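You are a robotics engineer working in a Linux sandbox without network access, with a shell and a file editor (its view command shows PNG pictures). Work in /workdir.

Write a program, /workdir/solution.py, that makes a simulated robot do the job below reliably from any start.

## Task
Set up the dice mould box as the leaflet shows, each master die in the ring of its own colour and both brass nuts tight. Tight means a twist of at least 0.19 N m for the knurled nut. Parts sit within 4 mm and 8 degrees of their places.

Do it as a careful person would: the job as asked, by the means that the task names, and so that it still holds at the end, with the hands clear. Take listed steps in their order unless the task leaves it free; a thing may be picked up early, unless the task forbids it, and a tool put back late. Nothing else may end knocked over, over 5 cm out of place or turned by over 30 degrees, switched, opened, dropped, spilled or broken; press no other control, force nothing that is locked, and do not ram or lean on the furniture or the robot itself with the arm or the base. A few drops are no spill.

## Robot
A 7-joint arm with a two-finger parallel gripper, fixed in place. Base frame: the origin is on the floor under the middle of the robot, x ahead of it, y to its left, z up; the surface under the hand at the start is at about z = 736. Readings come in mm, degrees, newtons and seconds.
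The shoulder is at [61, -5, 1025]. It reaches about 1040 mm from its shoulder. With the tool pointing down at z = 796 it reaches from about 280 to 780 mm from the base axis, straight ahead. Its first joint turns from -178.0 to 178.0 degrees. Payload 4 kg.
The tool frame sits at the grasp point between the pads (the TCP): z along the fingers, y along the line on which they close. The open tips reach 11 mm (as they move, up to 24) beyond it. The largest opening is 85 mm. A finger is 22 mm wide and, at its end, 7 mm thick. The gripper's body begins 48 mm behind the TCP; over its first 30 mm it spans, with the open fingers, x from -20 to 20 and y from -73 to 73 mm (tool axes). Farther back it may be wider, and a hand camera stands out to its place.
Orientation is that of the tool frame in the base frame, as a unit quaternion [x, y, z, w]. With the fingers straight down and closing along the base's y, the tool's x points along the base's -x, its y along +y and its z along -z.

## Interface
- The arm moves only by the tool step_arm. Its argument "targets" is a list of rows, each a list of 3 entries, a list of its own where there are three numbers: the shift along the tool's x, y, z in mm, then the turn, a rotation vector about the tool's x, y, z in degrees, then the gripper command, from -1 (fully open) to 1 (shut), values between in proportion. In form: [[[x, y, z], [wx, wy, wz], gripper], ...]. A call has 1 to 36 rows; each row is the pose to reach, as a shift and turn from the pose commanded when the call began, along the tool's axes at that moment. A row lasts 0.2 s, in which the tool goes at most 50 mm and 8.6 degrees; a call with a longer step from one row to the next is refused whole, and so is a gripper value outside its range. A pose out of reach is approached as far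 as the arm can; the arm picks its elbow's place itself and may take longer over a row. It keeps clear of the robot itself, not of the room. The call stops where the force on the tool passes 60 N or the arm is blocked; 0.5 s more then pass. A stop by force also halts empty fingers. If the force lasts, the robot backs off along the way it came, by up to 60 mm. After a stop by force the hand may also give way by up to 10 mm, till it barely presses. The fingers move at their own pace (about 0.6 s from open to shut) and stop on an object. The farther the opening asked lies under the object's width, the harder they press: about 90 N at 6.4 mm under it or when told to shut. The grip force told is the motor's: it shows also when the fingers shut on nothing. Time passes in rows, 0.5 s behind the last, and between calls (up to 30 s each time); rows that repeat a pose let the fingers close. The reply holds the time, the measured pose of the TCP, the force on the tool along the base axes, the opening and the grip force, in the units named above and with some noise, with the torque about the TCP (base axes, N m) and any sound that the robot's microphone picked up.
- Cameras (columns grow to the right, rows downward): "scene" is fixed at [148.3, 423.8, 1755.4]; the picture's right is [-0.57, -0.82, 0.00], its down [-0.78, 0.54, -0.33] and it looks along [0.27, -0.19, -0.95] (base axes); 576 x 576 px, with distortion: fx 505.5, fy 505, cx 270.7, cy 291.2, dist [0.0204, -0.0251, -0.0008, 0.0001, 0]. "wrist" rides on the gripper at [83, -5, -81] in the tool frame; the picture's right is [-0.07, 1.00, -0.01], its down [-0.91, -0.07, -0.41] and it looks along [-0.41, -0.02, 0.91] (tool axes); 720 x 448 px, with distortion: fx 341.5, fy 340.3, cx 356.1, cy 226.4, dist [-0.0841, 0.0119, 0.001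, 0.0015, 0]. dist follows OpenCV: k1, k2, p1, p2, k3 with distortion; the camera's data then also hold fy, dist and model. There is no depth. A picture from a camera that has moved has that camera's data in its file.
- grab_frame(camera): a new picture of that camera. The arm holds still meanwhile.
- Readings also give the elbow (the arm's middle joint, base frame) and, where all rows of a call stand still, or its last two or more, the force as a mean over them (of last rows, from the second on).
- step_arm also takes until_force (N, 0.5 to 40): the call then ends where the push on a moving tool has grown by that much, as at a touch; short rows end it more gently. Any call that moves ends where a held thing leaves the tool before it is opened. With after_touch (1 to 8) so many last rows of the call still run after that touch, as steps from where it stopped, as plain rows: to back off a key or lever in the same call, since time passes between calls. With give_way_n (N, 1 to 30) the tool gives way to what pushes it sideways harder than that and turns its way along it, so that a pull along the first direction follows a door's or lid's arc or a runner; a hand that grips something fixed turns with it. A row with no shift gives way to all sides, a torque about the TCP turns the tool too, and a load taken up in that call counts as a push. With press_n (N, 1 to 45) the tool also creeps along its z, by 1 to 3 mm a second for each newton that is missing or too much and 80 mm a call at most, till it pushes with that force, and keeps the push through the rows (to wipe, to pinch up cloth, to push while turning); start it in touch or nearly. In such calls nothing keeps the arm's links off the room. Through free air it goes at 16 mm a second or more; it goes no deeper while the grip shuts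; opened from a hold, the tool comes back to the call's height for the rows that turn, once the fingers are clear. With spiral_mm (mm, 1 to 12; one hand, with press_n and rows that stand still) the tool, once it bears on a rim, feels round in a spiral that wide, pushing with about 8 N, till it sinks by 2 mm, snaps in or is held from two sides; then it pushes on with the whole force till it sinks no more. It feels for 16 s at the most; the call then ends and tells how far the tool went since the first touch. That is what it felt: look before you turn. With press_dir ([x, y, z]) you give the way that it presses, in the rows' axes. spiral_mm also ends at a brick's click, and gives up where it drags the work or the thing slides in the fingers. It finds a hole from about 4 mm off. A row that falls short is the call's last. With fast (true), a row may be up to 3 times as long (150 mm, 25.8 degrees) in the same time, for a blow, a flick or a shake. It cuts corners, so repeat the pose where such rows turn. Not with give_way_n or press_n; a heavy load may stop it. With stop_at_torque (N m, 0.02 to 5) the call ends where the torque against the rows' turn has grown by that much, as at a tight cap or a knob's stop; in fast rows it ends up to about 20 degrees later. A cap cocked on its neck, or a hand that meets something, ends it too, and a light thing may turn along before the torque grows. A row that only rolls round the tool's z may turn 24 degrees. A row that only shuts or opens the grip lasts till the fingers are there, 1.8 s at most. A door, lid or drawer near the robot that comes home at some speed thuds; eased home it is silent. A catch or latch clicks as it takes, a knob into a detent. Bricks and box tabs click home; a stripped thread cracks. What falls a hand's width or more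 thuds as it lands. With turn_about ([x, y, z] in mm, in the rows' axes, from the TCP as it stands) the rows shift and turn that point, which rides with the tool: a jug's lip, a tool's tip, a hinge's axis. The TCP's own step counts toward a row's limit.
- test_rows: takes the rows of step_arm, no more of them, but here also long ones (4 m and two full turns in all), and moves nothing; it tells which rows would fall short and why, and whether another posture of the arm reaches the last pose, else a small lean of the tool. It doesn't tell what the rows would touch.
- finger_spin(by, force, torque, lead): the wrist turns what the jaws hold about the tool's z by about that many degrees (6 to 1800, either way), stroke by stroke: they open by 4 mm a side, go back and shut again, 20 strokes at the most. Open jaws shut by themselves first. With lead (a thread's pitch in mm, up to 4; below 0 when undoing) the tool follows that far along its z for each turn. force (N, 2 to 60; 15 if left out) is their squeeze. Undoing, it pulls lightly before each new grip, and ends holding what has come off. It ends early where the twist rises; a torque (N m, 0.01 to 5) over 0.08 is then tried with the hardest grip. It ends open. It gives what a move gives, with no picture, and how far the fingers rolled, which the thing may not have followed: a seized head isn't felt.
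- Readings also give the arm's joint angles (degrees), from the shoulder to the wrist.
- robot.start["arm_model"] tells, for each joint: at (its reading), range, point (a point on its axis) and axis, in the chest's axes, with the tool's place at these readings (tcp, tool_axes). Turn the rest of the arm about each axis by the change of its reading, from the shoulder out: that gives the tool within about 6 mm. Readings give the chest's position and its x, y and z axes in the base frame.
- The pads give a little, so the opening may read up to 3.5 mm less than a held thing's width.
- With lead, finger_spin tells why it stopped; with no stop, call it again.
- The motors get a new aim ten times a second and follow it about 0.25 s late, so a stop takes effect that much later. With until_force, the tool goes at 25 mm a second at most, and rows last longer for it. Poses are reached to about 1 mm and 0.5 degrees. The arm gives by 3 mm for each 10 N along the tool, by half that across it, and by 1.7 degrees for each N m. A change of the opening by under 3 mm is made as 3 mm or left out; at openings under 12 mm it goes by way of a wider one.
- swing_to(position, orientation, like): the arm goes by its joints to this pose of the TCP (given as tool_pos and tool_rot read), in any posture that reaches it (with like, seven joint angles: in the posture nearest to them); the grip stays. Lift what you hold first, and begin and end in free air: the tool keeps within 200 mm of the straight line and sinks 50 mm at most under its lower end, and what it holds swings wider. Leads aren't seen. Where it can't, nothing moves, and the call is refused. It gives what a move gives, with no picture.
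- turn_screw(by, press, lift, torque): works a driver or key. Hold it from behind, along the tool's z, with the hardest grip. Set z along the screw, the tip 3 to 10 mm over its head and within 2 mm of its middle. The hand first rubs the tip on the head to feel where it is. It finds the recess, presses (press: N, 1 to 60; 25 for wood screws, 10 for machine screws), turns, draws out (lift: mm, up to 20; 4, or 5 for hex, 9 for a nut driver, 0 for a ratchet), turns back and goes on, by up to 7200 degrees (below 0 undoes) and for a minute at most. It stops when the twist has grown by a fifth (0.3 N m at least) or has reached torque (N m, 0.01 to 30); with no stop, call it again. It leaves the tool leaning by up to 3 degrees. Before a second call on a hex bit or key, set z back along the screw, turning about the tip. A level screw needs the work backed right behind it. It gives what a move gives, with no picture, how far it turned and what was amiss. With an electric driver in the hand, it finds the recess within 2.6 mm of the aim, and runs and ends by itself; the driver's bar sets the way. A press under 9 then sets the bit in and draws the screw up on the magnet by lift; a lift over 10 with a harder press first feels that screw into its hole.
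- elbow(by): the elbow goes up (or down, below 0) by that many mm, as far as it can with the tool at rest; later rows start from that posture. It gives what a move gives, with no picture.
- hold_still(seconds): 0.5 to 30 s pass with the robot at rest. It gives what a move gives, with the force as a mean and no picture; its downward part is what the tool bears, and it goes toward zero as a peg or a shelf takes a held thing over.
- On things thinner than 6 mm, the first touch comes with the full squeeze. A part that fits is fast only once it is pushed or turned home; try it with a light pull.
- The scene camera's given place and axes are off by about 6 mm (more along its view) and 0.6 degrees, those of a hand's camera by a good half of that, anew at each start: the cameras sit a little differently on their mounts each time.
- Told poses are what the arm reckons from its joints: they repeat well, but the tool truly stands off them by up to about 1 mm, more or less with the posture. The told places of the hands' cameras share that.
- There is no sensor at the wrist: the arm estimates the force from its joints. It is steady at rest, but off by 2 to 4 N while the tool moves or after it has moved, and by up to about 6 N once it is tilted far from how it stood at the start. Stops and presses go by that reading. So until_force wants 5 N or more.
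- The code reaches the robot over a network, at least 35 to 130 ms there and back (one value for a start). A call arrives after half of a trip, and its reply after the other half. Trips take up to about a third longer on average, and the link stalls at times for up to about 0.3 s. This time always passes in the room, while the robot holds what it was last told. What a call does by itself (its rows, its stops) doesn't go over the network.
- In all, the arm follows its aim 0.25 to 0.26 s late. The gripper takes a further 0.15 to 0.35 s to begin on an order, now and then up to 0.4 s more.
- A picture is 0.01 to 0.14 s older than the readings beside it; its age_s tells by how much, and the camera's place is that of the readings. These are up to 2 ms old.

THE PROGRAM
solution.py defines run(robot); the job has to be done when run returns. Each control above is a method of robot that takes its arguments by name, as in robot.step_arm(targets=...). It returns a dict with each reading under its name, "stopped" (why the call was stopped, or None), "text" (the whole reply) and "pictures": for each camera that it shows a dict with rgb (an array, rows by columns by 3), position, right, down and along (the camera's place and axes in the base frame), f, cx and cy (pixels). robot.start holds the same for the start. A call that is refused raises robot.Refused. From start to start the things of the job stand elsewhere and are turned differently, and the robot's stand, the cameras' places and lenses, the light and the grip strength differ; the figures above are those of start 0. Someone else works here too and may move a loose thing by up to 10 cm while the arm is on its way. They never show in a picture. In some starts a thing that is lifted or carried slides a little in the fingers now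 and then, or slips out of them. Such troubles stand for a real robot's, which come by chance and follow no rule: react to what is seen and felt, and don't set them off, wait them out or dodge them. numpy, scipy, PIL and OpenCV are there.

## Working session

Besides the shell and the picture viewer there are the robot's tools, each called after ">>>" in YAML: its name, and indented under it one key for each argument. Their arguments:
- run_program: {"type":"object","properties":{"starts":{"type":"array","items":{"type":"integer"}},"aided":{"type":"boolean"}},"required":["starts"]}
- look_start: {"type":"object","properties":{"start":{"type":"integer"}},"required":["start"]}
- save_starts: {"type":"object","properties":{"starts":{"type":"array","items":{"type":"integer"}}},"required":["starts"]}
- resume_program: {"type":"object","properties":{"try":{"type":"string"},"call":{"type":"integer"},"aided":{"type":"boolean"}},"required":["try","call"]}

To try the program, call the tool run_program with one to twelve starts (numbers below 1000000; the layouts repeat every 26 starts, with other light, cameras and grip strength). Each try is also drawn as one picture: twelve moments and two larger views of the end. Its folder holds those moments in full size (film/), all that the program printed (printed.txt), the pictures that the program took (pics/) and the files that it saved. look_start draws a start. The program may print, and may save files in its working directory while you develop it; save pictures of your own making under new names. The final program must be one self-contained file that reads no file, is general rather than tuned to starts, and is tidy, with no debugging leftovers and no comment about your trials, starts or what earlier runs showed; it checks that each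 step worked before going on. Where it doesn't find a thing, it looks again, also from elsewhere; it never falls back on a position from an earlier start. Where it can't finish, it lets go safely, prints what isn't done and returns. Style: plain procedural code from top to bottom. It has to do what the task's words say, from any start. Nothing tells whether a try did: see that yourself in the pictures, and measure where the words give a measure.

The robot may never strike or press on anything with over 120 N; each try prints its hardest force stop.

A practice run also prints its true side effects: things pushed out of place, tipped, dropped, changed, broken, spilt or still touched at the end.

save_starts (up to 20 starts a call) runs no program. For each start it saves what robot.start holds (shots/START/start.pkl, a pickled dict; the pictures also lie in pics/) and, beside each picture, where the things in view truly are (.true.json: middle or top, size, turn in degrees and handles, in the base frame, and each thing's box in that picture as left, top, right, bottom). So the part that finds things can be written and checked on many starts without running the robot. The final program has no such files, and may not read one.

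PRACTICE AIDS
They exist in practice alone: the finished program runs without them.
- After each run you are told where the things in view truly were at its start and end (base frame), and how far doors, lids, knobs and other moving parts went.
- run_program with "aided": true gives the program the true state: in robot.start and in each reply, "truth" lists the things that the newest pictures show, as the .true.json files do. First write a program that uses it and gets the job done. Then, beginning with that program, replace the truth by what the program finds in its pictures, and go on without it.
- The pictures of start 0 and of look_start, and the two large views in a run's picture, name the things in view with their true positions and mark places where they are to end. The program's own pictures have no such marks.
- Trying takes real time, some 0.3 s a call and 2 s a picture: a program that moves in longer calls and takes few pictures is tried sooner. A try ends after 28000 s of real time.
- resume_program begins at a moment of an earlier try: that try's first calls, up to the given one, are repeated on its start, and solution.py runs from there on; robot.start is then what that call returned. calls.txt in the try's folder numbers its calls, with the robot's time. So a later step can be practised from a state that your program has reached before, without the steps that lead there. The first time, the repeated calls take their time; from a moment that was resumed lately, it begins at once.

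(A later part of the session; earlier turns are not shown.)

View /workdir/m1.png

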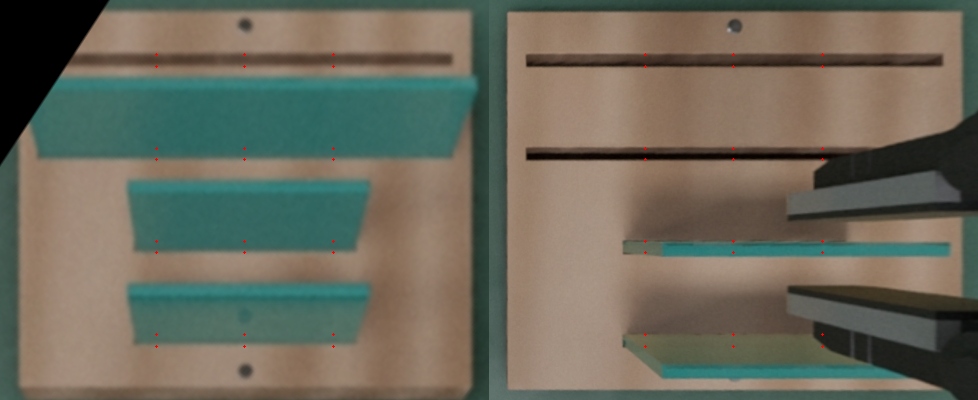

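```bash
cd /workdir; wc -l src/*; cat src/a_head.py src/b_motion.py
```

```text
   72 src/a_head.py
  285 src/b_motion.py
  334 src/c_camera.py
  426 src/d_find.py
  207 src/e_plan.py
  293 src/f_handle.py
  111 src/g_nuts.py
   48 src/z_run.py
 1776 total
"""Sets up the dice mould box: dice, register cones, walls, clamp frame, nuts.

Lengths are in mm and angles in degrees. The kit's measures are nominal; its
scale, all places and the hand camera's mounting error are measured on the spot.
A pose is [x, y, z, roll, pitch, yaw, scale].
"""
from contextlib import suppress
from functools import lru_cache
from itertools import product

import cv2
import numpy as np
from scipy.ndimage import gaussian_filter1d
from scipy.optimize import least_squares, linear_sum_assignment
from scipy.spatial import cKDTree
from scipy.spatial.transform import Rotation

UP = np.array([0.0, 0.0, 1.0])
LEVEL = np.eye(3)
arm = {}   # the last reading, the commanded pose and opening, what is held, the arm's measures
kit = {}   # what is known of the things on the table

# Half lengths and half widths, places on the plate, and heights.
PLATE = np.array([128.0, 68.0])
GROOVE = np.array([90.35, 52.4])
FRAME = np.array([126.0, 61.0])
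WINDOW = np.array([84.0, 46.0])
RACK = np.array([102.3, 85.0])
WALLS = {"long wall": np.array([92.5, 2.5, 28.0]), "short wall": np.array([49.5, 2.5, 28.0])}
SOCKETS = np.array([[36, 19], [0, 19], [-36, 19], [54, -20], [18, -20], [-18, -20], [-54, -20]], float)
CONE_HOLES = np.array([[77, 39], [-77, 39], [77, -39], [-77, -39]], float)
STUDS = np.array([[114, 0], [-114, 0]], float)
SLOTS = (("long wall", -63.0), ("long wall", -21.0), ("short wall", 21.0), ("short wall", 63.0))
PLATE_THICKNESS, RACK_THICKNESS, FRAME_THICKNESS = 18.0, 16.0, 8.0
STUD_HEIGHT, WALL_HEIGHT, FRAME_HEIGHT, SLOT_DEPTH = 66.0, 56.0, 54.0, 12.0

# The round parts: hue range and least saturation; radius and height along the body that is gripped and along the rest.
DICE = ("purple", "blue", "pink", "green", "yellow", "orange", "red")
HUES = {"purple": (248, 298, 0.3), "blue": (205, 246, 0.42), "pink": (300, 345, 0.22), "green": (72, 150, 0.3),
        "yellow": (34, 70, 0.4), "orange": (12, 35, 0.45), "red": (346, 371, 0.28), "nut": (34, 70, 0.4)}
PROFILES = {"die": (((9.5, 0), (11, 1.5), (11, 14)), ((3, 15), (9.5, 26), (9.5, 34), (3, 41))),
            "cone": (((5.4, 0), (6, 0.6), (6, 16), (3, 22)),),
            "nut": (((13.8, 8), (13.8, 19)), ((8, 0), (8, 8)))}
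HEIGHTS = {"purple": 43.0, "blue": 41.7, "pink": 40.5, "green": 40.5, "yellow": 42.5, "orange": 44.0, "red": 34.5,
           "cone": 22.0, "nut": 19.0}
RESTING_PITCHES = {"die": (0, 90), "cone": (0, 90, 180), "nut": (0, 50, 90, 180)}
COUNTS = {"die": 1, "cone": 4, "nut": 2, "long wall": 2, "short wall": 2, "frame": 1}
LOOKALIKES = ("yellow", "nut")

# For each shape: its width in the jaws, the lines along which the pads can bear on it, how far above its underside
# they stay while it is fitted, and how deep it goes into its seat.
WIDTHS = {"die": 22.0, "cone": 12.0, "nut": 26.5, "long wall": 5.0, "short wall": 5.0, "frame": 12.0}
HANDLES = {"die": [((0, 0, 0), (0, 0, 14))], "cone": [((0, 0, 0), (0, 0, 16))], "nut": [((0, 0, 8), (0, 0, 18.5))],
           "long wall": [((x, 0, 8), (x, 0, 28)) for x in (0, 35, -35, 70, -70)],
           "short wall": [((x, 0, 8), (x, 0, 28)) for x in (19, -19, 36, -36)],
           "frame": [((0, y, 0), (0, y, 12)) for y in (-54, 54)]}
PAD_HEIGHTS = {"die": 5.0, "cone": 5.0, "nut": 8.5, "long wall": 36.0, "short wall": 38.0, "frame": 9.5}
SEAT_DEPTHS = {"die": 6.0, "cone": 6.0, "nut": 6.0, "long wall": 10.0, "short wall": 10.0, "frame": 20.0}

ROUGH_TABLE = 740.0    # the table's height till it is measured
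CREDIBLE = 0.55        # how well the pictures have to bear out a round part
SHORTFALL = 2.8        # a part that is this near to the bottom of its seat is surely in it
CLEAR_HEIGHT = 145.0   # the tool travels this far above the table
DRAG = 32.0            # how far a part is drawn along at a time
POLE = 88.0            # how far the arm can turn to the left before it meets the camera's pole
STROKE = 288.0         # one turn of the wrist
ATTEMPTS = 24          # at each step
TIGHT = 0.19           # N m


class Setback(Exception):
    """A step did not work out."""


# ---------------------------------------------------------------- poses and shapes

def wrap(angle, period=360):
    return (angle + period / 2) % period - period / 2


def turn(rotvec):
    return cv2.Rodrigues(np.radians(np.asarray(rotvec, float)))[0]


def along(heading):
    return turn([0, 0, heading])[:, 0]


def azimuth(vector):
    return np.degrees(np.arctan2(vector[1], vector[0]))


def axes_of(pose):
    return turn([0, 0, pose[5]]) @ turn([pose[3], pose[4], 0])


def pose_from(origin, axes):
    _, _, z, w = Rotation.from_matrix(axes).as_quat()
    yaw = wrap(2 * azimuth([w, z]))
    return np.r_[origin, Rotation.from_matrix(turn([0, 0, -yaw]) @ axes).as_rotvec(degrees=True)[:2], yaw, kit["scale"]]


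def upright(pose):
    return axes_of(pose)[2, 2] > 0.95


def placed(pose, points):
    return np.asarray(points, float) * pose[6] @ axes_of(pose).T + pose[:3]


def on_plate(place):
    """The pose of a place, [x, y, z, yaw], on the plate."""
    return np.r_[placed(kit["plate"], place[:3]), 0, 0, kit["plate"][5] + place[3], kit["scale"]]


def pose_of(part):
    return on_plate(part["place"]) if "place" in part else part["pose"]


def shape_of(kind):
    return "die" if kind in DICE else kind


def is_round(kind):
    return shape_of(kind) in PROFILES


def lookalikes(kind):
    return LOOKALIKES if kind in LOOKALIKES else (kind,)


def block(low, high, step=(5, 5, 14)):
    """Points that fill a box."""
    ticks = [np.linspace(a, b, int(np.ceil((b - a) / gap)) + 1) for a, b, gap in zip(low, high, step)]
    return np.stack(np.meshgrid(*ticks), -1).reshape(-1, 3)


def box_corners(low, high):
    return np.array([[x, y, z] for x in (low[0], high[0]) for y in (low[1], high[1]) for z in (low[2], high[2])], float)


def circle_edges(centre, radius, height=0.0, count=24):
    """Points along a circle and its outward normals, as rows of six."""
    angles = np.arange(count) * 2 * np.pi / count
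    normals = np.c_[np.cos(angles), np.sin(angles), np.zeros(count)]
    return np.c_[normals * radius + [centre[0], centre[1], height], normals]


def rectangle_edges(half, step=4.0):
    xs, ys = (np.linspace(3 - size, size - 3, max(int(2 * size / step), 5)) for size in half)
    return np.array([[sign * half[0], y, 0, sign, 0, 0] for sign in (1, -1) for y in ys] +
                    [[x, sign * half[1], 0, 0, sign, 0] for sign in (1, -1) for x in xs], float)


def turned_body(profile):
    return np.vstack([circle_edges((0, 0), radius, height, 48)[:, :3] for radius, height in profile])


@lru_cache(maxsize=None)
def pieces(kind):
    """A part as convex clouds of points. Its origin is the middle of a wall, of the frame's top face or of a round part's foot."""
    if kind in WALLS:
        return [block(-WALLS[kind], WALLS[kind], (5, 5, 7))]
    if kind == "frame":
        half = [block((WINDOW[0], -FRAME[1], -FRAME_THICKNESS), (*FRAME, 0)),
                block((-WINDOW[0], WINDOW[1], -FRAME_THICKNESS), (WINDOW[0], FRAME[1], 0)), block((-25, 48, 0), (25, 60, 12))]
        return half + [piece * [-1, -1, 1] for piece in half]
    return [turned_body(profile) for profile in PROFILES[shape_of(kind)]]


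def body(kind, pose):
    return placed(pose, np.vstack(pieces(kind)))


# ---------------------------------------------------------------- the arm

def hand(heading, tilt=0.0):
    """Tool axes with the camera on the side of heading and the fingers swung that way by tilt."""
    return turn([0, 0, heading]) @ turn([0, -tilt, 0]) @ np.diag([1.0, -1.0, -1.0])


def heading_of(axes):
    return azimuth(axes[:, 1]) + 90


def tilt_of(axes):
    return azimuth([-axes[2, 2], axes[2, 0]])


def bearing(point):
    return azimuth(point[:3] - arm["shoulder"])


def tool_pose():
    reading = arm["reading"]
    return np.array(reading["tool_pos"], float), Rotation.from_quat(reading["tool_rot"]).as_matrix()


def tip_reach(opening):
    """How far the finger tips stand beyond the TCP."""
    return np.sqrt(57.0 ** 2 - (opening / 2 - 6) ** 2) - 33


def hand_boxes(opening):
    """Boxes round the fingers (the first six), the gripper's body and the camera, in tool axes."""
    tip, half = tip_reach(opening), opening / 2
    boxes = []
    for width, inner, outer, front, back in ((11, 0, 7.5, 0, 38), (8, 0, 14, 9, 46), (20, -4, 33, 46, 75)):
        boxes.append(([-width, half + inner, tip - back], [width, half + outer, tip - front]))
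        boxes.append(([-width, -half - outer, tip - back], [width, -half - inner, tip - front]))
    boxes += [([-20, -73, -78], [20, 73, -48]), ([-48, -65, -260], [48, 65, -70]), ([40, -35, -150], [112, 35, -65])]
    return np.array(boxes, float)


def learn_arm(start):
    model = start["arm_model"]
    points = np.array(model["point"]) + start["chest position"]
    chain = np.array([points[1], points[3], points[5], np.add(model["tcp"], start["chest position"])])
    arm.update(reading=start, opening=85.0, held=None, mount_error=np.zeros(6), mount_doubt=6.0, balance=np.ones(3),
               limits=np.array(model["range"]), shoulder=np.r_[points[0, :2], points[1, 2]],
               links=np.linalg.norm(np.diff(chain, axis=0), axis=1))
    arm["aim"] = position, axes = tool_pose()
    picture = start["pictures"]["wrist"]
    arm["focal"] = picture["f"]
    arm["camera"] = axes.T @ (picture["position"] - position)
    arm["camera_axes"] = axes.T @ np.array([picture["right"], picture["down"], picture["along"]]).T


def posture(position, axes, spare=8):
    """Elbow-up joint angles for a tool pose, or None if it is out of easy reach."""
    upper, fore, palm = arm["links"]
    wrist = position - palm * axes[:, 2]
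    offset = wrist - arm["shoulder"]
    span = np.linalg.norm(offset)
    if not abs(upper - fore) + spare < span < upper + fore - spare:
        return None
    elbow = np.arccos((span ** 2 - upper ** 2 - fore ** 2) / (2 * upper * fore))
    lean = np.arccos(offset[2] / span) - np.arctan2(fore * np.sin(elbow), upper + fore * np.cos(elbow))
    forearm = turn([0, 0, bearing(wrist)]) @ turn([0, np.degrees(lean + elbow), 0])
    rest = forearm.T @ axes @ turn([0, 0, 180])
    joints = np.r_[bearing(wrist), np.degrees([lean, 0, elbow, -np.arctan2(rest[1, 2], rest[0, 2]),
                                               np.arccos(rest[2, 2]), -np.arctan2(rest[2, 1], -rest[2, 0])])]
    inside = (joints > arm["limits"][:, 0] + spare / 2) & (joints < arm["limits"][:, 1] - spare / 2)
    return joints if inside.all() and joints[0] < POLE - spare and joints[5] > spare + 4 and abs(joints[6]) < 168 - spare else None


def take_reading(reading, aim):
    """Note the reply to a move; True if the move reached its aim."""
    arm["reading"] = reading
    arrived = not reading["stopped"] and "out of reach" not in reading["text"]
    arm["aim"] = aim if arrived else tool_pose()
    if arm["held"] and reading["gripper_width"] < arm["held"]["width"] - 3 and \
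            (reading["grip_force"] < 5 or reading["gripper_width"] < 2):
        kit["doubtful"].append(held_pose()[:3])
        arm["held"] = None
        raise Setback("it slipped out of the fingers")
    return arrived


def held_pose():
    position, axes = tool_pose()
    return pose_from(position + axes @ arm["held"]["origin"], axes @ arm["held"]["axes"])


def step(robot, moves, **options):
    """One step_arm call with these shifts and turns along the tool's axes; True if it ran to its end."""
    position, axes = arm["aim"]
    grip = float(np.clip(1 - arm["opening"] / 42.5, -1, 1))
    rows = [[shift.tolist(), twist.tolist(), grip] for shift, twist in np.array(moves, float)]
    return take_reading(robot.step_arm(targets=rows, **options), (position + axes @ rows[-1][0], axes @ turn(rows[-1][1])))


def glide(robot, position, axes=None, pace=30.0, **options):
    """Straight move, by pace mm a row; True if it ran to its end."""
    while True:
        origin, old_axes = arm["aim"]
        shift = old_axes.T @ (position - origin)
        twist = np.zeros(3) if axes is None else Rotation.from_matrix(old_axes.T @ axes).as_rotvec(degrees=True)
        count = int(max(np.linalg.norm(shift) / pace, np.linalg.norm(twist) / 8)) + 1
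        arrived = step(robot, [(shift * row / count, twist * row / count) for row in range(1, min(count, 36) + 1)], **options)
        if count <= 36 or not arrived:
            return arrived


def lower(robot, height, force, pace):
    """Go straight down to this height or till the tool meets something; returns the height that it got to."""
    position, axes = arm["aim"]
    glide(robot, np.r_[position[:2], height], pace=pace, until_force=force)
    arm["aim"] = np.r_[position[:2], arm["aim"][0][2]], axes
    return tool_pose()[0][2]


def lift(robot, by, pace=20.0):
    glide(robot, arm["aim"][0] + UP * by, pace=pace)


def roll(robot, angle, sink=0.0, pace=23.0, **options):
    """Turn about the tool's own axis (clockwise from above) and sink along it; True if it ran to its end."""
    parts = np.linspace(0, 1, int(abs(angle) / pace) + 2)[1:]
    return step(robot, [(UP * sink * part, UP * angle * part) for part in parts], **options)


def set_jaws(robot, opening):
    arm["opening"] = max(opening, 0.0)
    roll(robot, 0)
    return arm["reading"]["gripper_width"]


def swing(robot, position, axes, splits=2):
    """Move by the joints into the elbow-up posture; a swing that is refused is made in two halves, or at last in a straight line."""
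    joints = posture(position, axes, 2)
    if joints is not None:
        with suppress(robot.Refused):
            return take_reading(robot.swing_to(position=position.tolist(), like=joints.tolist(),
                                               orientation=Rotation.from_matrix(axes).as_quat().tolist()), (position, axes))
    say('# NOTE refused swing', joints)
    if joints is None or not splits:
        return glide(robot, position, axes)
    middle = (arm["aim"][0] + position) / 2
    side, tilt = np.mean([(wrap(heading_of(way) - bearing(place)), tilt_of(way)) for place, way in (arm["aim"], (position, axes))], axis=0)
    halfway = hand(bearing(middle) + side, tilt)
    return swing(robot, middle, halfway, splits - 1) and swing(robot, position, axes, splits - 1)


def raised(position, axes, level):
    """The place above position at that level, shifted in or out as far as the reach demands."""
    above = np.r_[position[:2], max(position[2], level)]
    places = (above + along(bearing(position)) * shift for shift in sorted(range(-200, 200, 5), key=abs))
    return next((place for place in places if posture(place, axes, 4) is not None), above)


def clear_level():
    """The height at which the empty hand passes over everything, also over a wall that has been stood on end."""
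    return max(kit["table"] + CLEAR_HEIGHT, kit["tallest"] + 50)


def travel(robot, position, axes):
    """Go up clear of everything on the table, across, and down to the pose.

    A hand that changes its tilt sags and swings wide on the way, so one that carries something tilts by stages once it is across.
    """
    start, old_axes = arm["aim"]
    level, stages = clear_level() + min(70 * np.linalg.norm(axes[:, 2] - old_axes[:, 2]), 50), []
    if arm["held"]:
        change = tilt_of(axes) - tilt_of(old_axes)
        stages = [axes @ turn([0, -rest, 0]) for rest in np.linspace(change, 0, int(abs(change) / 22) + 1)[:-1]]
        cloud = (body(arm["held"]["part"]["kind"], held_pose()) - start) @ old_axes
        level = kit["table"] + CLEAR_HEIGHT - 30 - min(-30, *((cloud @ way[2]).min() for way in [old_axes, axes] + stages))
        level += min(70 * np.linalg.norm((stages + [axes])[0][:, 2] - old_axes[:, 2]), 50)
    risen, above = raised(start, old_axes, level), raised(position, axes, level)
    arrived = start[2] > level - 5 or glide(robot, risen) or swing(robot, risen, old_axes, 0)
    for way in [way for way in stages if posture(above, way, 4) is not None] + [axes]:
        arrived = arrived and swing(robot, above, way)
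    care = dict(until_force=20) if arm["held"] or position[2] < kit["table"] + CLEAR_HEIGHT - 21 else {}
    if not (arrived and (np.allclose(above, position) or glide(robot, position, axes, **care))):
        kit["off_mat"] = np.vstack([kit["off_mat"], position])
        raise Setback("the arm did not get there")
```

```bash
cd /workdir; cat src/g_nuts.py src/z_run.py; cat dev/mk.sh; cat dev/x9.py
```

```text
# ---------------------------------------------------------------- the nuts

def reach_nut(robot, stud, turned):
    """Put the open fingers round the nut on a stud, with the wrist wound back for a full stroke."""
    height = STUD_HEIGHT - SEAT_DEPTHS["nut"] + PAD_HEIGHTS["nut"] - turned / 360
    place = [*stud, max(height, FRAME_HEIGHT + PAD_HEIGHTS["nut"]), 0]
    width = WIDTHS["nut"] * kit["scale"]
    if not track_plate(look_at(robot, on_plate([*1.1 * stud, 0, 0])[:3], 300), kit["plate"]):
        find_plate_again(robot)
    position = on_plate(place)[:3] + UP * tip_reach(width)
    set_jaws(robot, width + 11)
    travel(robot, position + UP * 25, hand(bearing(position) + STROKE / 2))
    if not glide(robot, position, pace=4, until_force=9):
        raise Setback("the fingers met something on their way to the nut")


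def grip_nut(robot):
    if abs(set_jaws(robot, 0) - WIDTHS["nut"] * kit["scale"]) > 4:
        raise Setback("the nut is not between the fingers")


def open_round_nut(robot):
    set_jaws(robot, WIDTHS["nut"] * kit["scale"] + 9)


def stroke_left():
    position, axes = arm["aim"]
    return wrap(azimuth(axes[:, 0]) - bearing(position)) + STROKE / 2


def wind_back(robot):
    """Take a new grip for a full stroke, with the pads well above the frame."""
    lowest = on_plate([0, 0, FRAME_HEIGHT + PAD_HEIGHTS["nut"], 0])[2] + tip_reach(WIDTHS["nut"])
    open_round_nut(robot)
    roll(robot, stroke_left() - STROKE, min(arm["aim"][0][2] - lowest, 0))
    grip_nut(robot)


def bear_down(robot):
    """Lean on the nut as hard as the grip allows, so that the plate does not turn along."""
    roll(robot, 0, min(arm["reading"]["grip_force"] / 2.2, 18))


def ease_off(robot):
    glide(robot, np.r_[arm["aim"][0][:2], tool_pose()[0][2]])


def run_down(robot, nut, angle):
    """Spin a nut that is still clear of the frame till it has been turned by this angle in all."""
    while nut["turned"] < angle - 5:
        if stroke_left() < 30:
            wind_back(robot)
        stroke = min(stroke_left(), angle - nut["turned"])
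        before = stroke_left()
        free = roll(robot, stroke, stroke / 360, stop_at_torque=0.35)
        nut["turned"] += before - stroke_left()
        if not free:
            return


def bears_twist(robot, twist):
    """Turn on in small steps for as long as the nut resists; True once the noisy readings show it to bear well over this twist."""
    twists = []
    while stroke_left() > 0 and (len(twists) < 4 or np.mean(twists[-3:]) > 0.12):
        roll(robot, 2.0)
        twists.append(arm["reading"]["torque"][2])
        if any(sum(twists[-count:]) / count > margin * twist for count, margin in ((1, 3.7), (3, 2.4), (8, 1.85), (14, 1.65))):
            say('# twists OK', twists)
            return True
    say('# twists', twists)
    return False


def tighten(robot, nut, twist):
    """Turn a nut slowly till it bears this twist."""
    tight = False
    while not tight:
        if nut["turned"] > 3600:
            raise Setback("the nut does not come tight")
        if stroke_left() < 50:
            wind_back(robot)
        before = stroke_left()
        bear_down(robot)
        if not roll(robot, before - 35, before / 360, pace=8, stop_at_torque=0.28):
            bear_down(robot)
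            tight = bears_twist(robot, twist)
        ease_off(robot)
        nut["turned"] += before - stroke_left()
    say('# NOTE turned', nut["turned"], (tool_pose()[0][2] - tip_reach(arm["reading"]["gripper_width"]) - kit["plate"][2]) / kit["scale"])


def work_nut(robot, nut, twist, ease=0.0):
    """Run a nut down till it is just clear of the frame; if asked, tighten it to a twist and ease it again by an angle."""
    reach_nut(robot, nut["stud"], nut["turned"])
    grip_nut(robot)
    run_down(robot, nut, ((STUD_HEIGHT - FRAME_HEIGHT) * kit["scale"] - SEAT_DEPTHS["nut"] - 1.3) * 360)
    if twist:
        tighten(robot, nut, twist)
    if ease:
        if stroke_left() > STROKE - ease:
            open_round_nut(robot)
            roll(robot, ease)
            grip_nut(robot)
        bear_down(robot)
        roll(robot, -ease, pace=8)
        ease_off(robot)
    open_round_nut(robot)
    snapshot(robot)  #DBG
    lift(robot, 55)


# ---------------------------------------------------------------- the job

def fitting(places):
    return [(f"fitting the {kind} die" if kind in DICE else f"fitting a {kind}", fit_part, kind, place) for kind, place in places]


def steps():
    """The leaflet's steps in their order, as name, action and arguments.

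    The dice and cones are checked, and put right if need be, till the frame covers them. The nuts are drawn
    down in turn, since a nut that is tightened alone lifts the frame's other end.
    """
    inside = fitting([(colour, [*SOCKETS[kit["rings"].index(colour)], -SEAT_DEPTHS["die"], 0]) for colour in DICE] +
                     [("cone", [*hole, -SEAT_DEPTHS["cone"], 0]) for hole in CONE_HOLES])
    middle = WALL_HEIGHT / 2 - SEAT_DEPTHS["long wall"]
    to_do = list(inside)
    for item in fitting([("long wall", [0, side * GROOVE[1], middle, 0]) for side in (1, -1)] +
                        [("short wall", [side * GROOVE[0], 0, middle, 90]) for side in (1, -1)] + [("frame", [0, 0, FRAME_HEIGHT, 0])]):
        to_do += [("checking the dice and cones", review)] + inside + [item]
    first, second = (dict(stud=stud, turned=0.0) for stud in STUDS)
    return to_do + fitting([("nut", [*stud, STUD_HEIGHT - SEAT_DEPTHS["nut"], 0]) for stud in STUDS]) + [
        ("running the first nut down", work_nut, first, 0.0),
        ("running the second nut down", work_nut, second, 0.7 * TIGHT, 100.0),
        ("tightening the first nut", work_nut, first, TIGHT),
        ("tightening the second nut", work_nut, second, TIGHT)]


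def run(robot):
    learn_arm(robot.start)
    scene = robot.start["pictures"]["scene"]
    middle = scene["position"] + np.array(scene["along"]) * (ROUGH_TABLE - scene["position"][2]) / scene["along"][2]
    kit.clear()
    kit.update(table=ROUGH_TABLE, middle=middle, scale=1.0, tallest=0.0, off_mat=np.zeros((0, 3)),
               loose=[], fitted=[], doubtful=[], surveys=0, misses=0, reviewed=False)
    if not persist(robot, "finding the kit", survey):
        print("Nothing is done: the mould plate was not found.")
        return
    say('# kit', kit['plate'], arm['mount_error'], kit['rings'], *['\n#  %s %s %.2f' % (p['kind'], p['pose'][:2], p['fitness']) for p in kit['loose']])
    to_do = steps()
    while to_do and persist(robot, *to_do[0]):
        to_do.pop(0)
    persist(robot, "clearing the hand", look_at, kit["plate"][:3], 330)
    if to_do:
        print("Not done: " + ", ".join(dict.fromkeys(item[0] for item in to_do if not is_fitted(item[-1]))))
    else:
        print("The mould box is set up and both nuts are tight.")
cd /workdir; cat src/[a-z]_*.py $1 dev/dbg.py > solution.py; python3 dev/chk.py
def tp(robot):
    r=robot.r.grab_frame(camera='wrist');robot.n+=1;T=r['truth'];T=T if isinstance(T,list) else T['things']
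    if not any(t['name']=='mould plate' for t in T):
        r=robot.r.grab_frame(camera='scene');robot.n+=1;T=T+(r['truth'] if isinstance(r['truth'],list) else r['truth']['things'])
    P=[t for t in T if t['name']=='mould plate'];N=[t for t in T if 'nut' in t['name'] and np.linalg.norm(tool_pose()[0][:2]-t['centre'][:2])<40]
    return (P[0]['centre']+[P[0]['yaw'],P[0]['tilt']] if P else [0]*5)+([N[0]['yaw'],N[0]['centre'][2]] if N else [])
def show(robot,tag):
    r=arm['reading'];Ts=[robot.r.hold_still(seconds=0.5)['torque'][2] for _ in range(4)];robot.n+=4
    t=tp(robot);say('@',tag,'p',*r['tool_pos'],'h',*ht(tool_pose()[1]).round(1),'F',*r['force'],'T',r['torque'][2],round(np.mean(Ts),2),'pl',*[int(x) for x in t]);return t
def experiment(robot,nut):
    work_nut(robot,nut,0.)
    reach_nut(robot,nut['stud'],nut['turned']);grip_nut(robot)
    say('@ still',*[robot.hold_still(seconds=s)['torque'][2] for s in (0.5,)*6+(4,)*6])
    y0=show(robot,'start')[3]
    for i in range(40):
        if stroke_left()<36: wind_back(robot)
        roll(robot,32,32/360,pace=8.1);nut['turned']+=32
        if abs(wrap(show(robot,'free %d'%nut['turned'])[3]-y0))>5: break
    for press in (0,8,16,30):
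        open_round_nut(robot);lift(robot,55);reach_nut(robot,nut['stud'],nut['turned']);grip_nut(robot);show(robot,'grip')
        o=dict(press_n=press) if press else {}
        for j in range(4):
            step(robot,[(UP*0,UP*a) for a in [0]*(6 if j==0 else 1)+[2,4,6,8]],**o);arm['aim']=tool_pose();show(robot,'press %d'%press)
    open_round_nut(robot);lift(robot,55)
def topple(robot,kind):
    part=choose(robot,kind);grip=plan_rearranging(part);take(robot,part,grip);p,R=tool_for(grip['point'],grip['heading'],grip)
    set_down(robot,p,R@turn([14,0,0]));kit['loose'].pop();kit['doubtful'].append(p)
_steps=steps
def steps():
    S=_steps()
    for kind in WALLS:
        i=[j for j,s in enumerate(S) if s[0]=='fitting a '+kind][0];S.insert(i,('topple',topple,kind))
    return S[:-3]+[('experiment',experiment,S[-3][2])]
ATTEMPTS=8
```

```bash
cd /workdir; cat src/e_plan.py
```

```text
# ---------------------------------------------------------------- choosing a grip

def obstacles(but=None):
    """Points on everything that stands on the table, but one part."""
    clouds = [placed(kit["plate"], block((*-PLATE, 0), (*PLATE, 0)))]
    clouds += [placed(kit["plate"], block((x - 2.5, -2.5, 0), (x + 2.5, 2.5, STUD_HEIGHT), (5, 5, 5))) for x, _ in STUDS]
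    clouds += [placed(kit["rack"], block((*-RACK, 0), (*RACK, 0)))] if "rack" in kit else []
    clouds += [body(part["kind"], pose_of(part)) for part in kit["loose"] + kit["fitted"] if part is not but]
    return np.vstack(clouds)


def gap_between(boxes, points):
    return np.linalg.norm(np.maximum(np.maximum(boxes[:, 0] - points[:, None], points[:, None] - boxes[:, 1]), 0), axis=2).min(initial=np.inf)


def awkwardness(position, axes, opening, points):
    """How near the open hand comes to the table or these points, and how far its wrist is turned; infinite if it won't do."""
    if posture(position, axes) is None:
        return np.inf
    boxes = hand_boxes(opening)
    bottoms = position[2] + (boxes * axes[2]).min(axis=1).sum(axis=1)
    near = points[points[:, 2] > bottoms.min() - 0.5] - position
    gap = min(gap_between(boxes, near[np.linalg.norm(near, axis=1) < 220] @ axes), bottoms[4:].min() - kit["table"])
    return np.inf if gap < 1 else max(8 - gap, 0) ** 2 / 2 + abs(wrap(heading_of(axes) - bearing(position))) / 60


def can_leave(position, axes):
    """Whether the hand can draw back from this pose and then go straight up."""
    return all(posture(position - 55 * axes[:, 2] + UP * rise, axes, 4) is not None for rise in (0, 65, 130))


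def pad_place(line, axes, width, limits):
    """The place between the finger tips at which the pads cover most of a line, and that cover (0 to 1).

    Each limit is a direction and the least height along it that the pads have to keep.
    """
    offsets = block((-12, 0, -12), (12, 0, 12), (1, 1, 0.5))
    tips = line.mean(axis=0) + offsets @ axes.T
    local = (np.linspace(*line, 15) - line.mean(axis=0)) @ axes - offsets[:, None]
    cover = np.clip(np.minimum(11 - abs(local[..., 0]), -local[..., 2]), 0, 3).mean(axis=1) / 3 - 0.003 * abs(offsets[:, 0])
    for normal, least in limits:
        cover[tips @ normal - abs(normal @ axes) @ [11, width / 2 + 8, 0] < least] = 0
    return tips[cover.argmax()], cover.max()


def way(closing, upward, line, width, cost=0.0, righting=1.0):
    """A way to take a part: the jaws close in one direction on a line in it, and then tilt till another direction points up."""
    ahead = np.cross(UP, closing) / np.linalg.norm(closing[:2])
    axes = np.c_[ahead, closing, np.cross(ahead, closing)]
    return dict(axes=axes, lean=righting * azimuth(-(upward @ axes)[::-2]), line=line, width=width * kit["scale"], cost=cost)


def crosswise(part, righting=1.0):
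    """The ways to take a round part by its sides and to right it."""
    shape, pose = shape_of(part["kind"]), part["pose"]
    axis, line = axes_of(pose)[:, 2], placed(pose, HANDLES[shape][0])
    if abs(axis[2]) > 0.95:
        return [way(along(heading - 90), UP if axis[2] > 0 else -along(heading), line, WIDTHS[shape], 0, righting)
                for heading in bearing(pose) + np.arange(-150, 151, 15)]
    return [way(along(heading - 90), axis, line + shift * along(heading), WIDTHS[shape], abs(shift) / 2, righting)
            for heading in azimuth(axis) + np.array([0, 180]) for shift in (0, -3, 3, -6, 6)]


def lengthwise(part):
    """The ways to take a round part that lies on its side by its two ends."""
    axis, height = axes_of(part["pose"])[:, 2], HEIGHTS[part["kind"]]
    return [way(along(heading - 90), UP, placed(part["pose"], [0 * UP, height * UP]) + shift * along(heading), height, abs(shift) / 2)
            for heading in azimuth(axis) + np.array([90, -90]) for shift in (0, -3, 3, -6, 6) if abs(axis[2]) < 0.4]


def by_faces(part):
    """The ways to take a wall by its faces, or the frame by a lug, and to right it."""
    kind, pose = part["kind"], part["pose"]
    _, across, upward = axes_of(pose).T
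    flips = (1,) if kind == "frame" or upright(pose) else (1, -1)
    return [way(side * across, flip * upward, placed(pose, np.multiply(handle, [1, 1, flip])), WIDTHS[kind], abs(handle[0][0]) / 10)
            for side, flip, handle in product((1, -1), flips, HANDLES[kind]) if abs(across[2]) < 0.8]


def by_edges(part, axis):
    """The ways to take a wall by its long edges and to turn one of its axes upward."""
    pose, (length, thickness, height) = part["pose"], WALLS[part["kind"]]
    axes = axes_of(pose).T
    return [way(side * axes[2], flip * axes[axis], placed(pose, [(x, -thickness, 0), (x, thickness, 0)]), 2 * height, abs(x) / 6)
            for side, flip, x in product((1, -1), (1, -1), np.linspace(-1, 1, 7) * (length - 12)) if abs(axes[2, 2]) < 0.25]


def grips(part, ways, tilts, pad_height, points):
    """The grips on a part that keep the hand clear of it and of these points, best first."""
    pose, cloud = part["pose"], body(part["kind"], part["pose"])
    floor = max(cloud[:, 2].min(), floor_at(middle_of(part))) + (1.6 if is_round(part["kind"]) else 0.4)
    found = []
    for choice, tilt in product(ways, tilts):
        last_tilt, width = tilt - choice["lean"], choice["width"]
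        if not -40 < last_tilt < 72:
            continue
        axes = choice["axes"] @ turn([0, tilt, 0])
        upward = axes @ hand(0, last_tilt)[2]
        underside = (cloud @ upward).min()
        tips, cover = pad_place(choice["line"], axes, width, [(UP, floor), (upward, underside + pad_height)])
        position = tips - tip_reach(width) * axes[:, 2]
        cost = choice["cost"] + abs(tilt) / 8 + 1 / max(cover, 1e-3)
        if cost > 60 or gap_between(hand_boxes(width)[6:], (cloud - position) @ axes) < 4:
            continue
        extra, opening = min((max(awkwardness(position - back * axes[:, 2], axes, width + slack, points) for back in (0, 50)) + penalty,
                              width + slack) for slack, penalty in ((11, 0), (6, 12)))
        if cost + extra < 60:
            found.append(dict(cost=cost + extra, position=position, axes=axes, width=width, opening=opening, last_tilt=last_tilt,
                              hold=axes.T @ axes_of(pose), rise=pose[:3] @ upward - underside))
    return sorted(found, key=lambda grip: grip["cost"])


def plan(part, ways, tilts, pad_height, goals):
    """The best way to take a part and to bring it to one of the goals; None if there is none.

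    A goal is the point that the part is to rest on and the heading of the hand there.
    """
    points = obstacles(part)
    best = dict(cost=np.inf)
    for grip in grips(part, ways, tilts, pad_height, points)[:24]:
        origin = (part["pose"][:3] - grip["position"]) @ grip["axes"]
        for point, heading in goals if grip["cost"] + 2 < best["cost"] else []:
            axes = hand(heading, grip["last_tilt"])
            position = point + UP * grip["rise"] - axes @ origin
            cost = grip["cost"] + awkwardness(position, axes, grip["width"] + 7, points)
            if cost < best["cost"] - 0.01 and (grip["last_tilt"] < 40 or can_leave(position, axes)):
                best = dict(grip, cost=cost, point=point, heading=heading)
    say('# plan', part["kind"], *[np.round(v, 1) for k, v in best.items() if k in ('cost', 'opening', 'last_tilt', 'point', 'heading')], ht(best['axes']) if 'axes' in best else '')
    return best if "point" in best else None


def free_spots(part):
    """Clear patches of the mat near a part and away from the table's edge."""
    size = np.linalg.norm(body(part["kind"], part["pose"]) - middle_of(part), axis=1).max()
    room = cKDTree(np.vstack([obstacles(part), kit["off_mat"]])[:, :2]).query(kit["mat"][:, :2])[0]
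    merit = np.minimum(room, max(size + 70, 130)) + 0.7 * np.minimum(kit["margins"], 190 + size / 2)
    merit -= 0.08 * (np.linalg.norm(kit["mat"] - part["pose"][:3], axis=1) + abs(np.linalg.norm((kit["mat"] - arm["shoulder"])[:, :2], axis=1) - 500))
    spots = []
    for _ in range(4):
        spots.append(kit["mat"][merit.argmax()])
        merit[np.linalg.norm(kit["mat"] - spots[-1], axis=1) < 50] = -np.inf
    return spots


def moves_for(part):
    """The moves that bring a part nearer to standing upright, as penalty, ways to take it and sides on which to set it down.

    A part that lies may first have to be laid across the arm. A wall that lies flat is then stood on end, to be taken by its faces.
    """
    any_side, across = (0, -30, 30, -65, 65, -95, 95, -120, 120, -150, 150), (-90, 90)
    if is_round(part["kind"]):
        moves = [(0, crosswise(part), any_side), (6, crosswise(part, 0.88), any_side), (14, crosswise(part, 0), across),
                 (20, lengthwise(part), (0,))]
    else:
        moves = [(0, by_faces(part), any_side[3:])]
    if part["kind"] in WALLS:
        moves += [(10, by_edges(part, 0), any_side)] if part["pose"][2] < kit["table"] + 4 else []
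        moves += [(40, by_edges(part, 1), across)]
    return moves[:1] if upright(part["pose"]) else moves


def plan_rearranging(part):
    """The best of a part's moves to a free spot, or None."""
    spots = free_spots(part)
    pad_height = PAD_HEIGHTS["frame"] * kit["scale"] if part["kind"] == "frame" else 2.0 * is_round(part["kind"])
    best, least = None, np.inf
    for penalty, ways, sides in moves_for(part):
        goals = [(spot, bearing(spot) + side) for spot in spots for side in sides]
        grip = penalty + 3 < least and plan(part, ways, range(-35, 71, 5), pad_height, goals)
        if grip and grip["cost"] + penalty < least:
            best, least = grip, grip["cost"] + penalty
    return best


def drag_start(part, direction):
    """Where the shut finger tips start to shift a part that way: on top of a round one, behind any other."""
    cloud, middle = body(part["kind"], part["pose"]), middle_of(part)
    if is_round(part["kind"]):
        core = cloud[np.argsort(np.linalg.norm((cloud - middle)[:, :2], axis=1))[:len(cloud) // 2]]
        return np.r_[core[:, :2].mean(axis=0), core[:, 2].max()]
    track = cloud[abs(np.cross(cloud - middle, direction)[:, 2]) < 14]
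    rear = track[(track @ direction).argmin()]
    start = middle + direction * ((rear - middle) @ direction - 16)
    floor = max(floor_at(start + direction * run + 14 * along(side)) for run in (0, DRAG) for side in range(0, 360, 60))
    return np.r_[start[:2], max(rear[2] - 10, floor + 1.5)]


def plan_dragging(part):
    """The tool pose from which the shut fingers can take a part farthest into the open, and that shift."""
    cloud, middle, points = body(part["kind"], part["pose"]), middle_of(part), obstacles(part)
    others = cKDTree(np.vstack([points[points[:, 2] > cloud[:, 2].min() + 1, :2], arm["shoulder"][:2]]))
    hands = [hand(bearing(middle) + side) for side in range(-90, 90, 30)] + [hand(bearing(middle), tilt) for tilt in (20, 40)]
    best, least = None, np.inf
    for shift in (DRAG * along(heading) for heading in range(0, 360, 20)):
        room = np.array([others.query((cloud + shift * share)[:, :2])[0] for share in (0.3, 0.6, 1)])
        crowding = 200 * np.exp(-room / 6).mean() ** 0.5 + np.linalg.norm(kit["mat"] - middle - shift, axis=1).min() / 10
        tips = drag_start(part, shift / DRAG)
        for axes in hands if crowding < least else []:
            position = tips - axes @ [-11 * (axes[2, 0] > 0.1), 0, tip_reach(0)]
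            cost = crowding + 40 * axes[2, 0] + max(awkwardness(position + shift * share, axes, 0, points) for share in (0, 1))
            if cost < least:
                best, least = (position, axes, shift), cost
    if not best:
        raise Setback("there is no room for the fingers")
    return best
```

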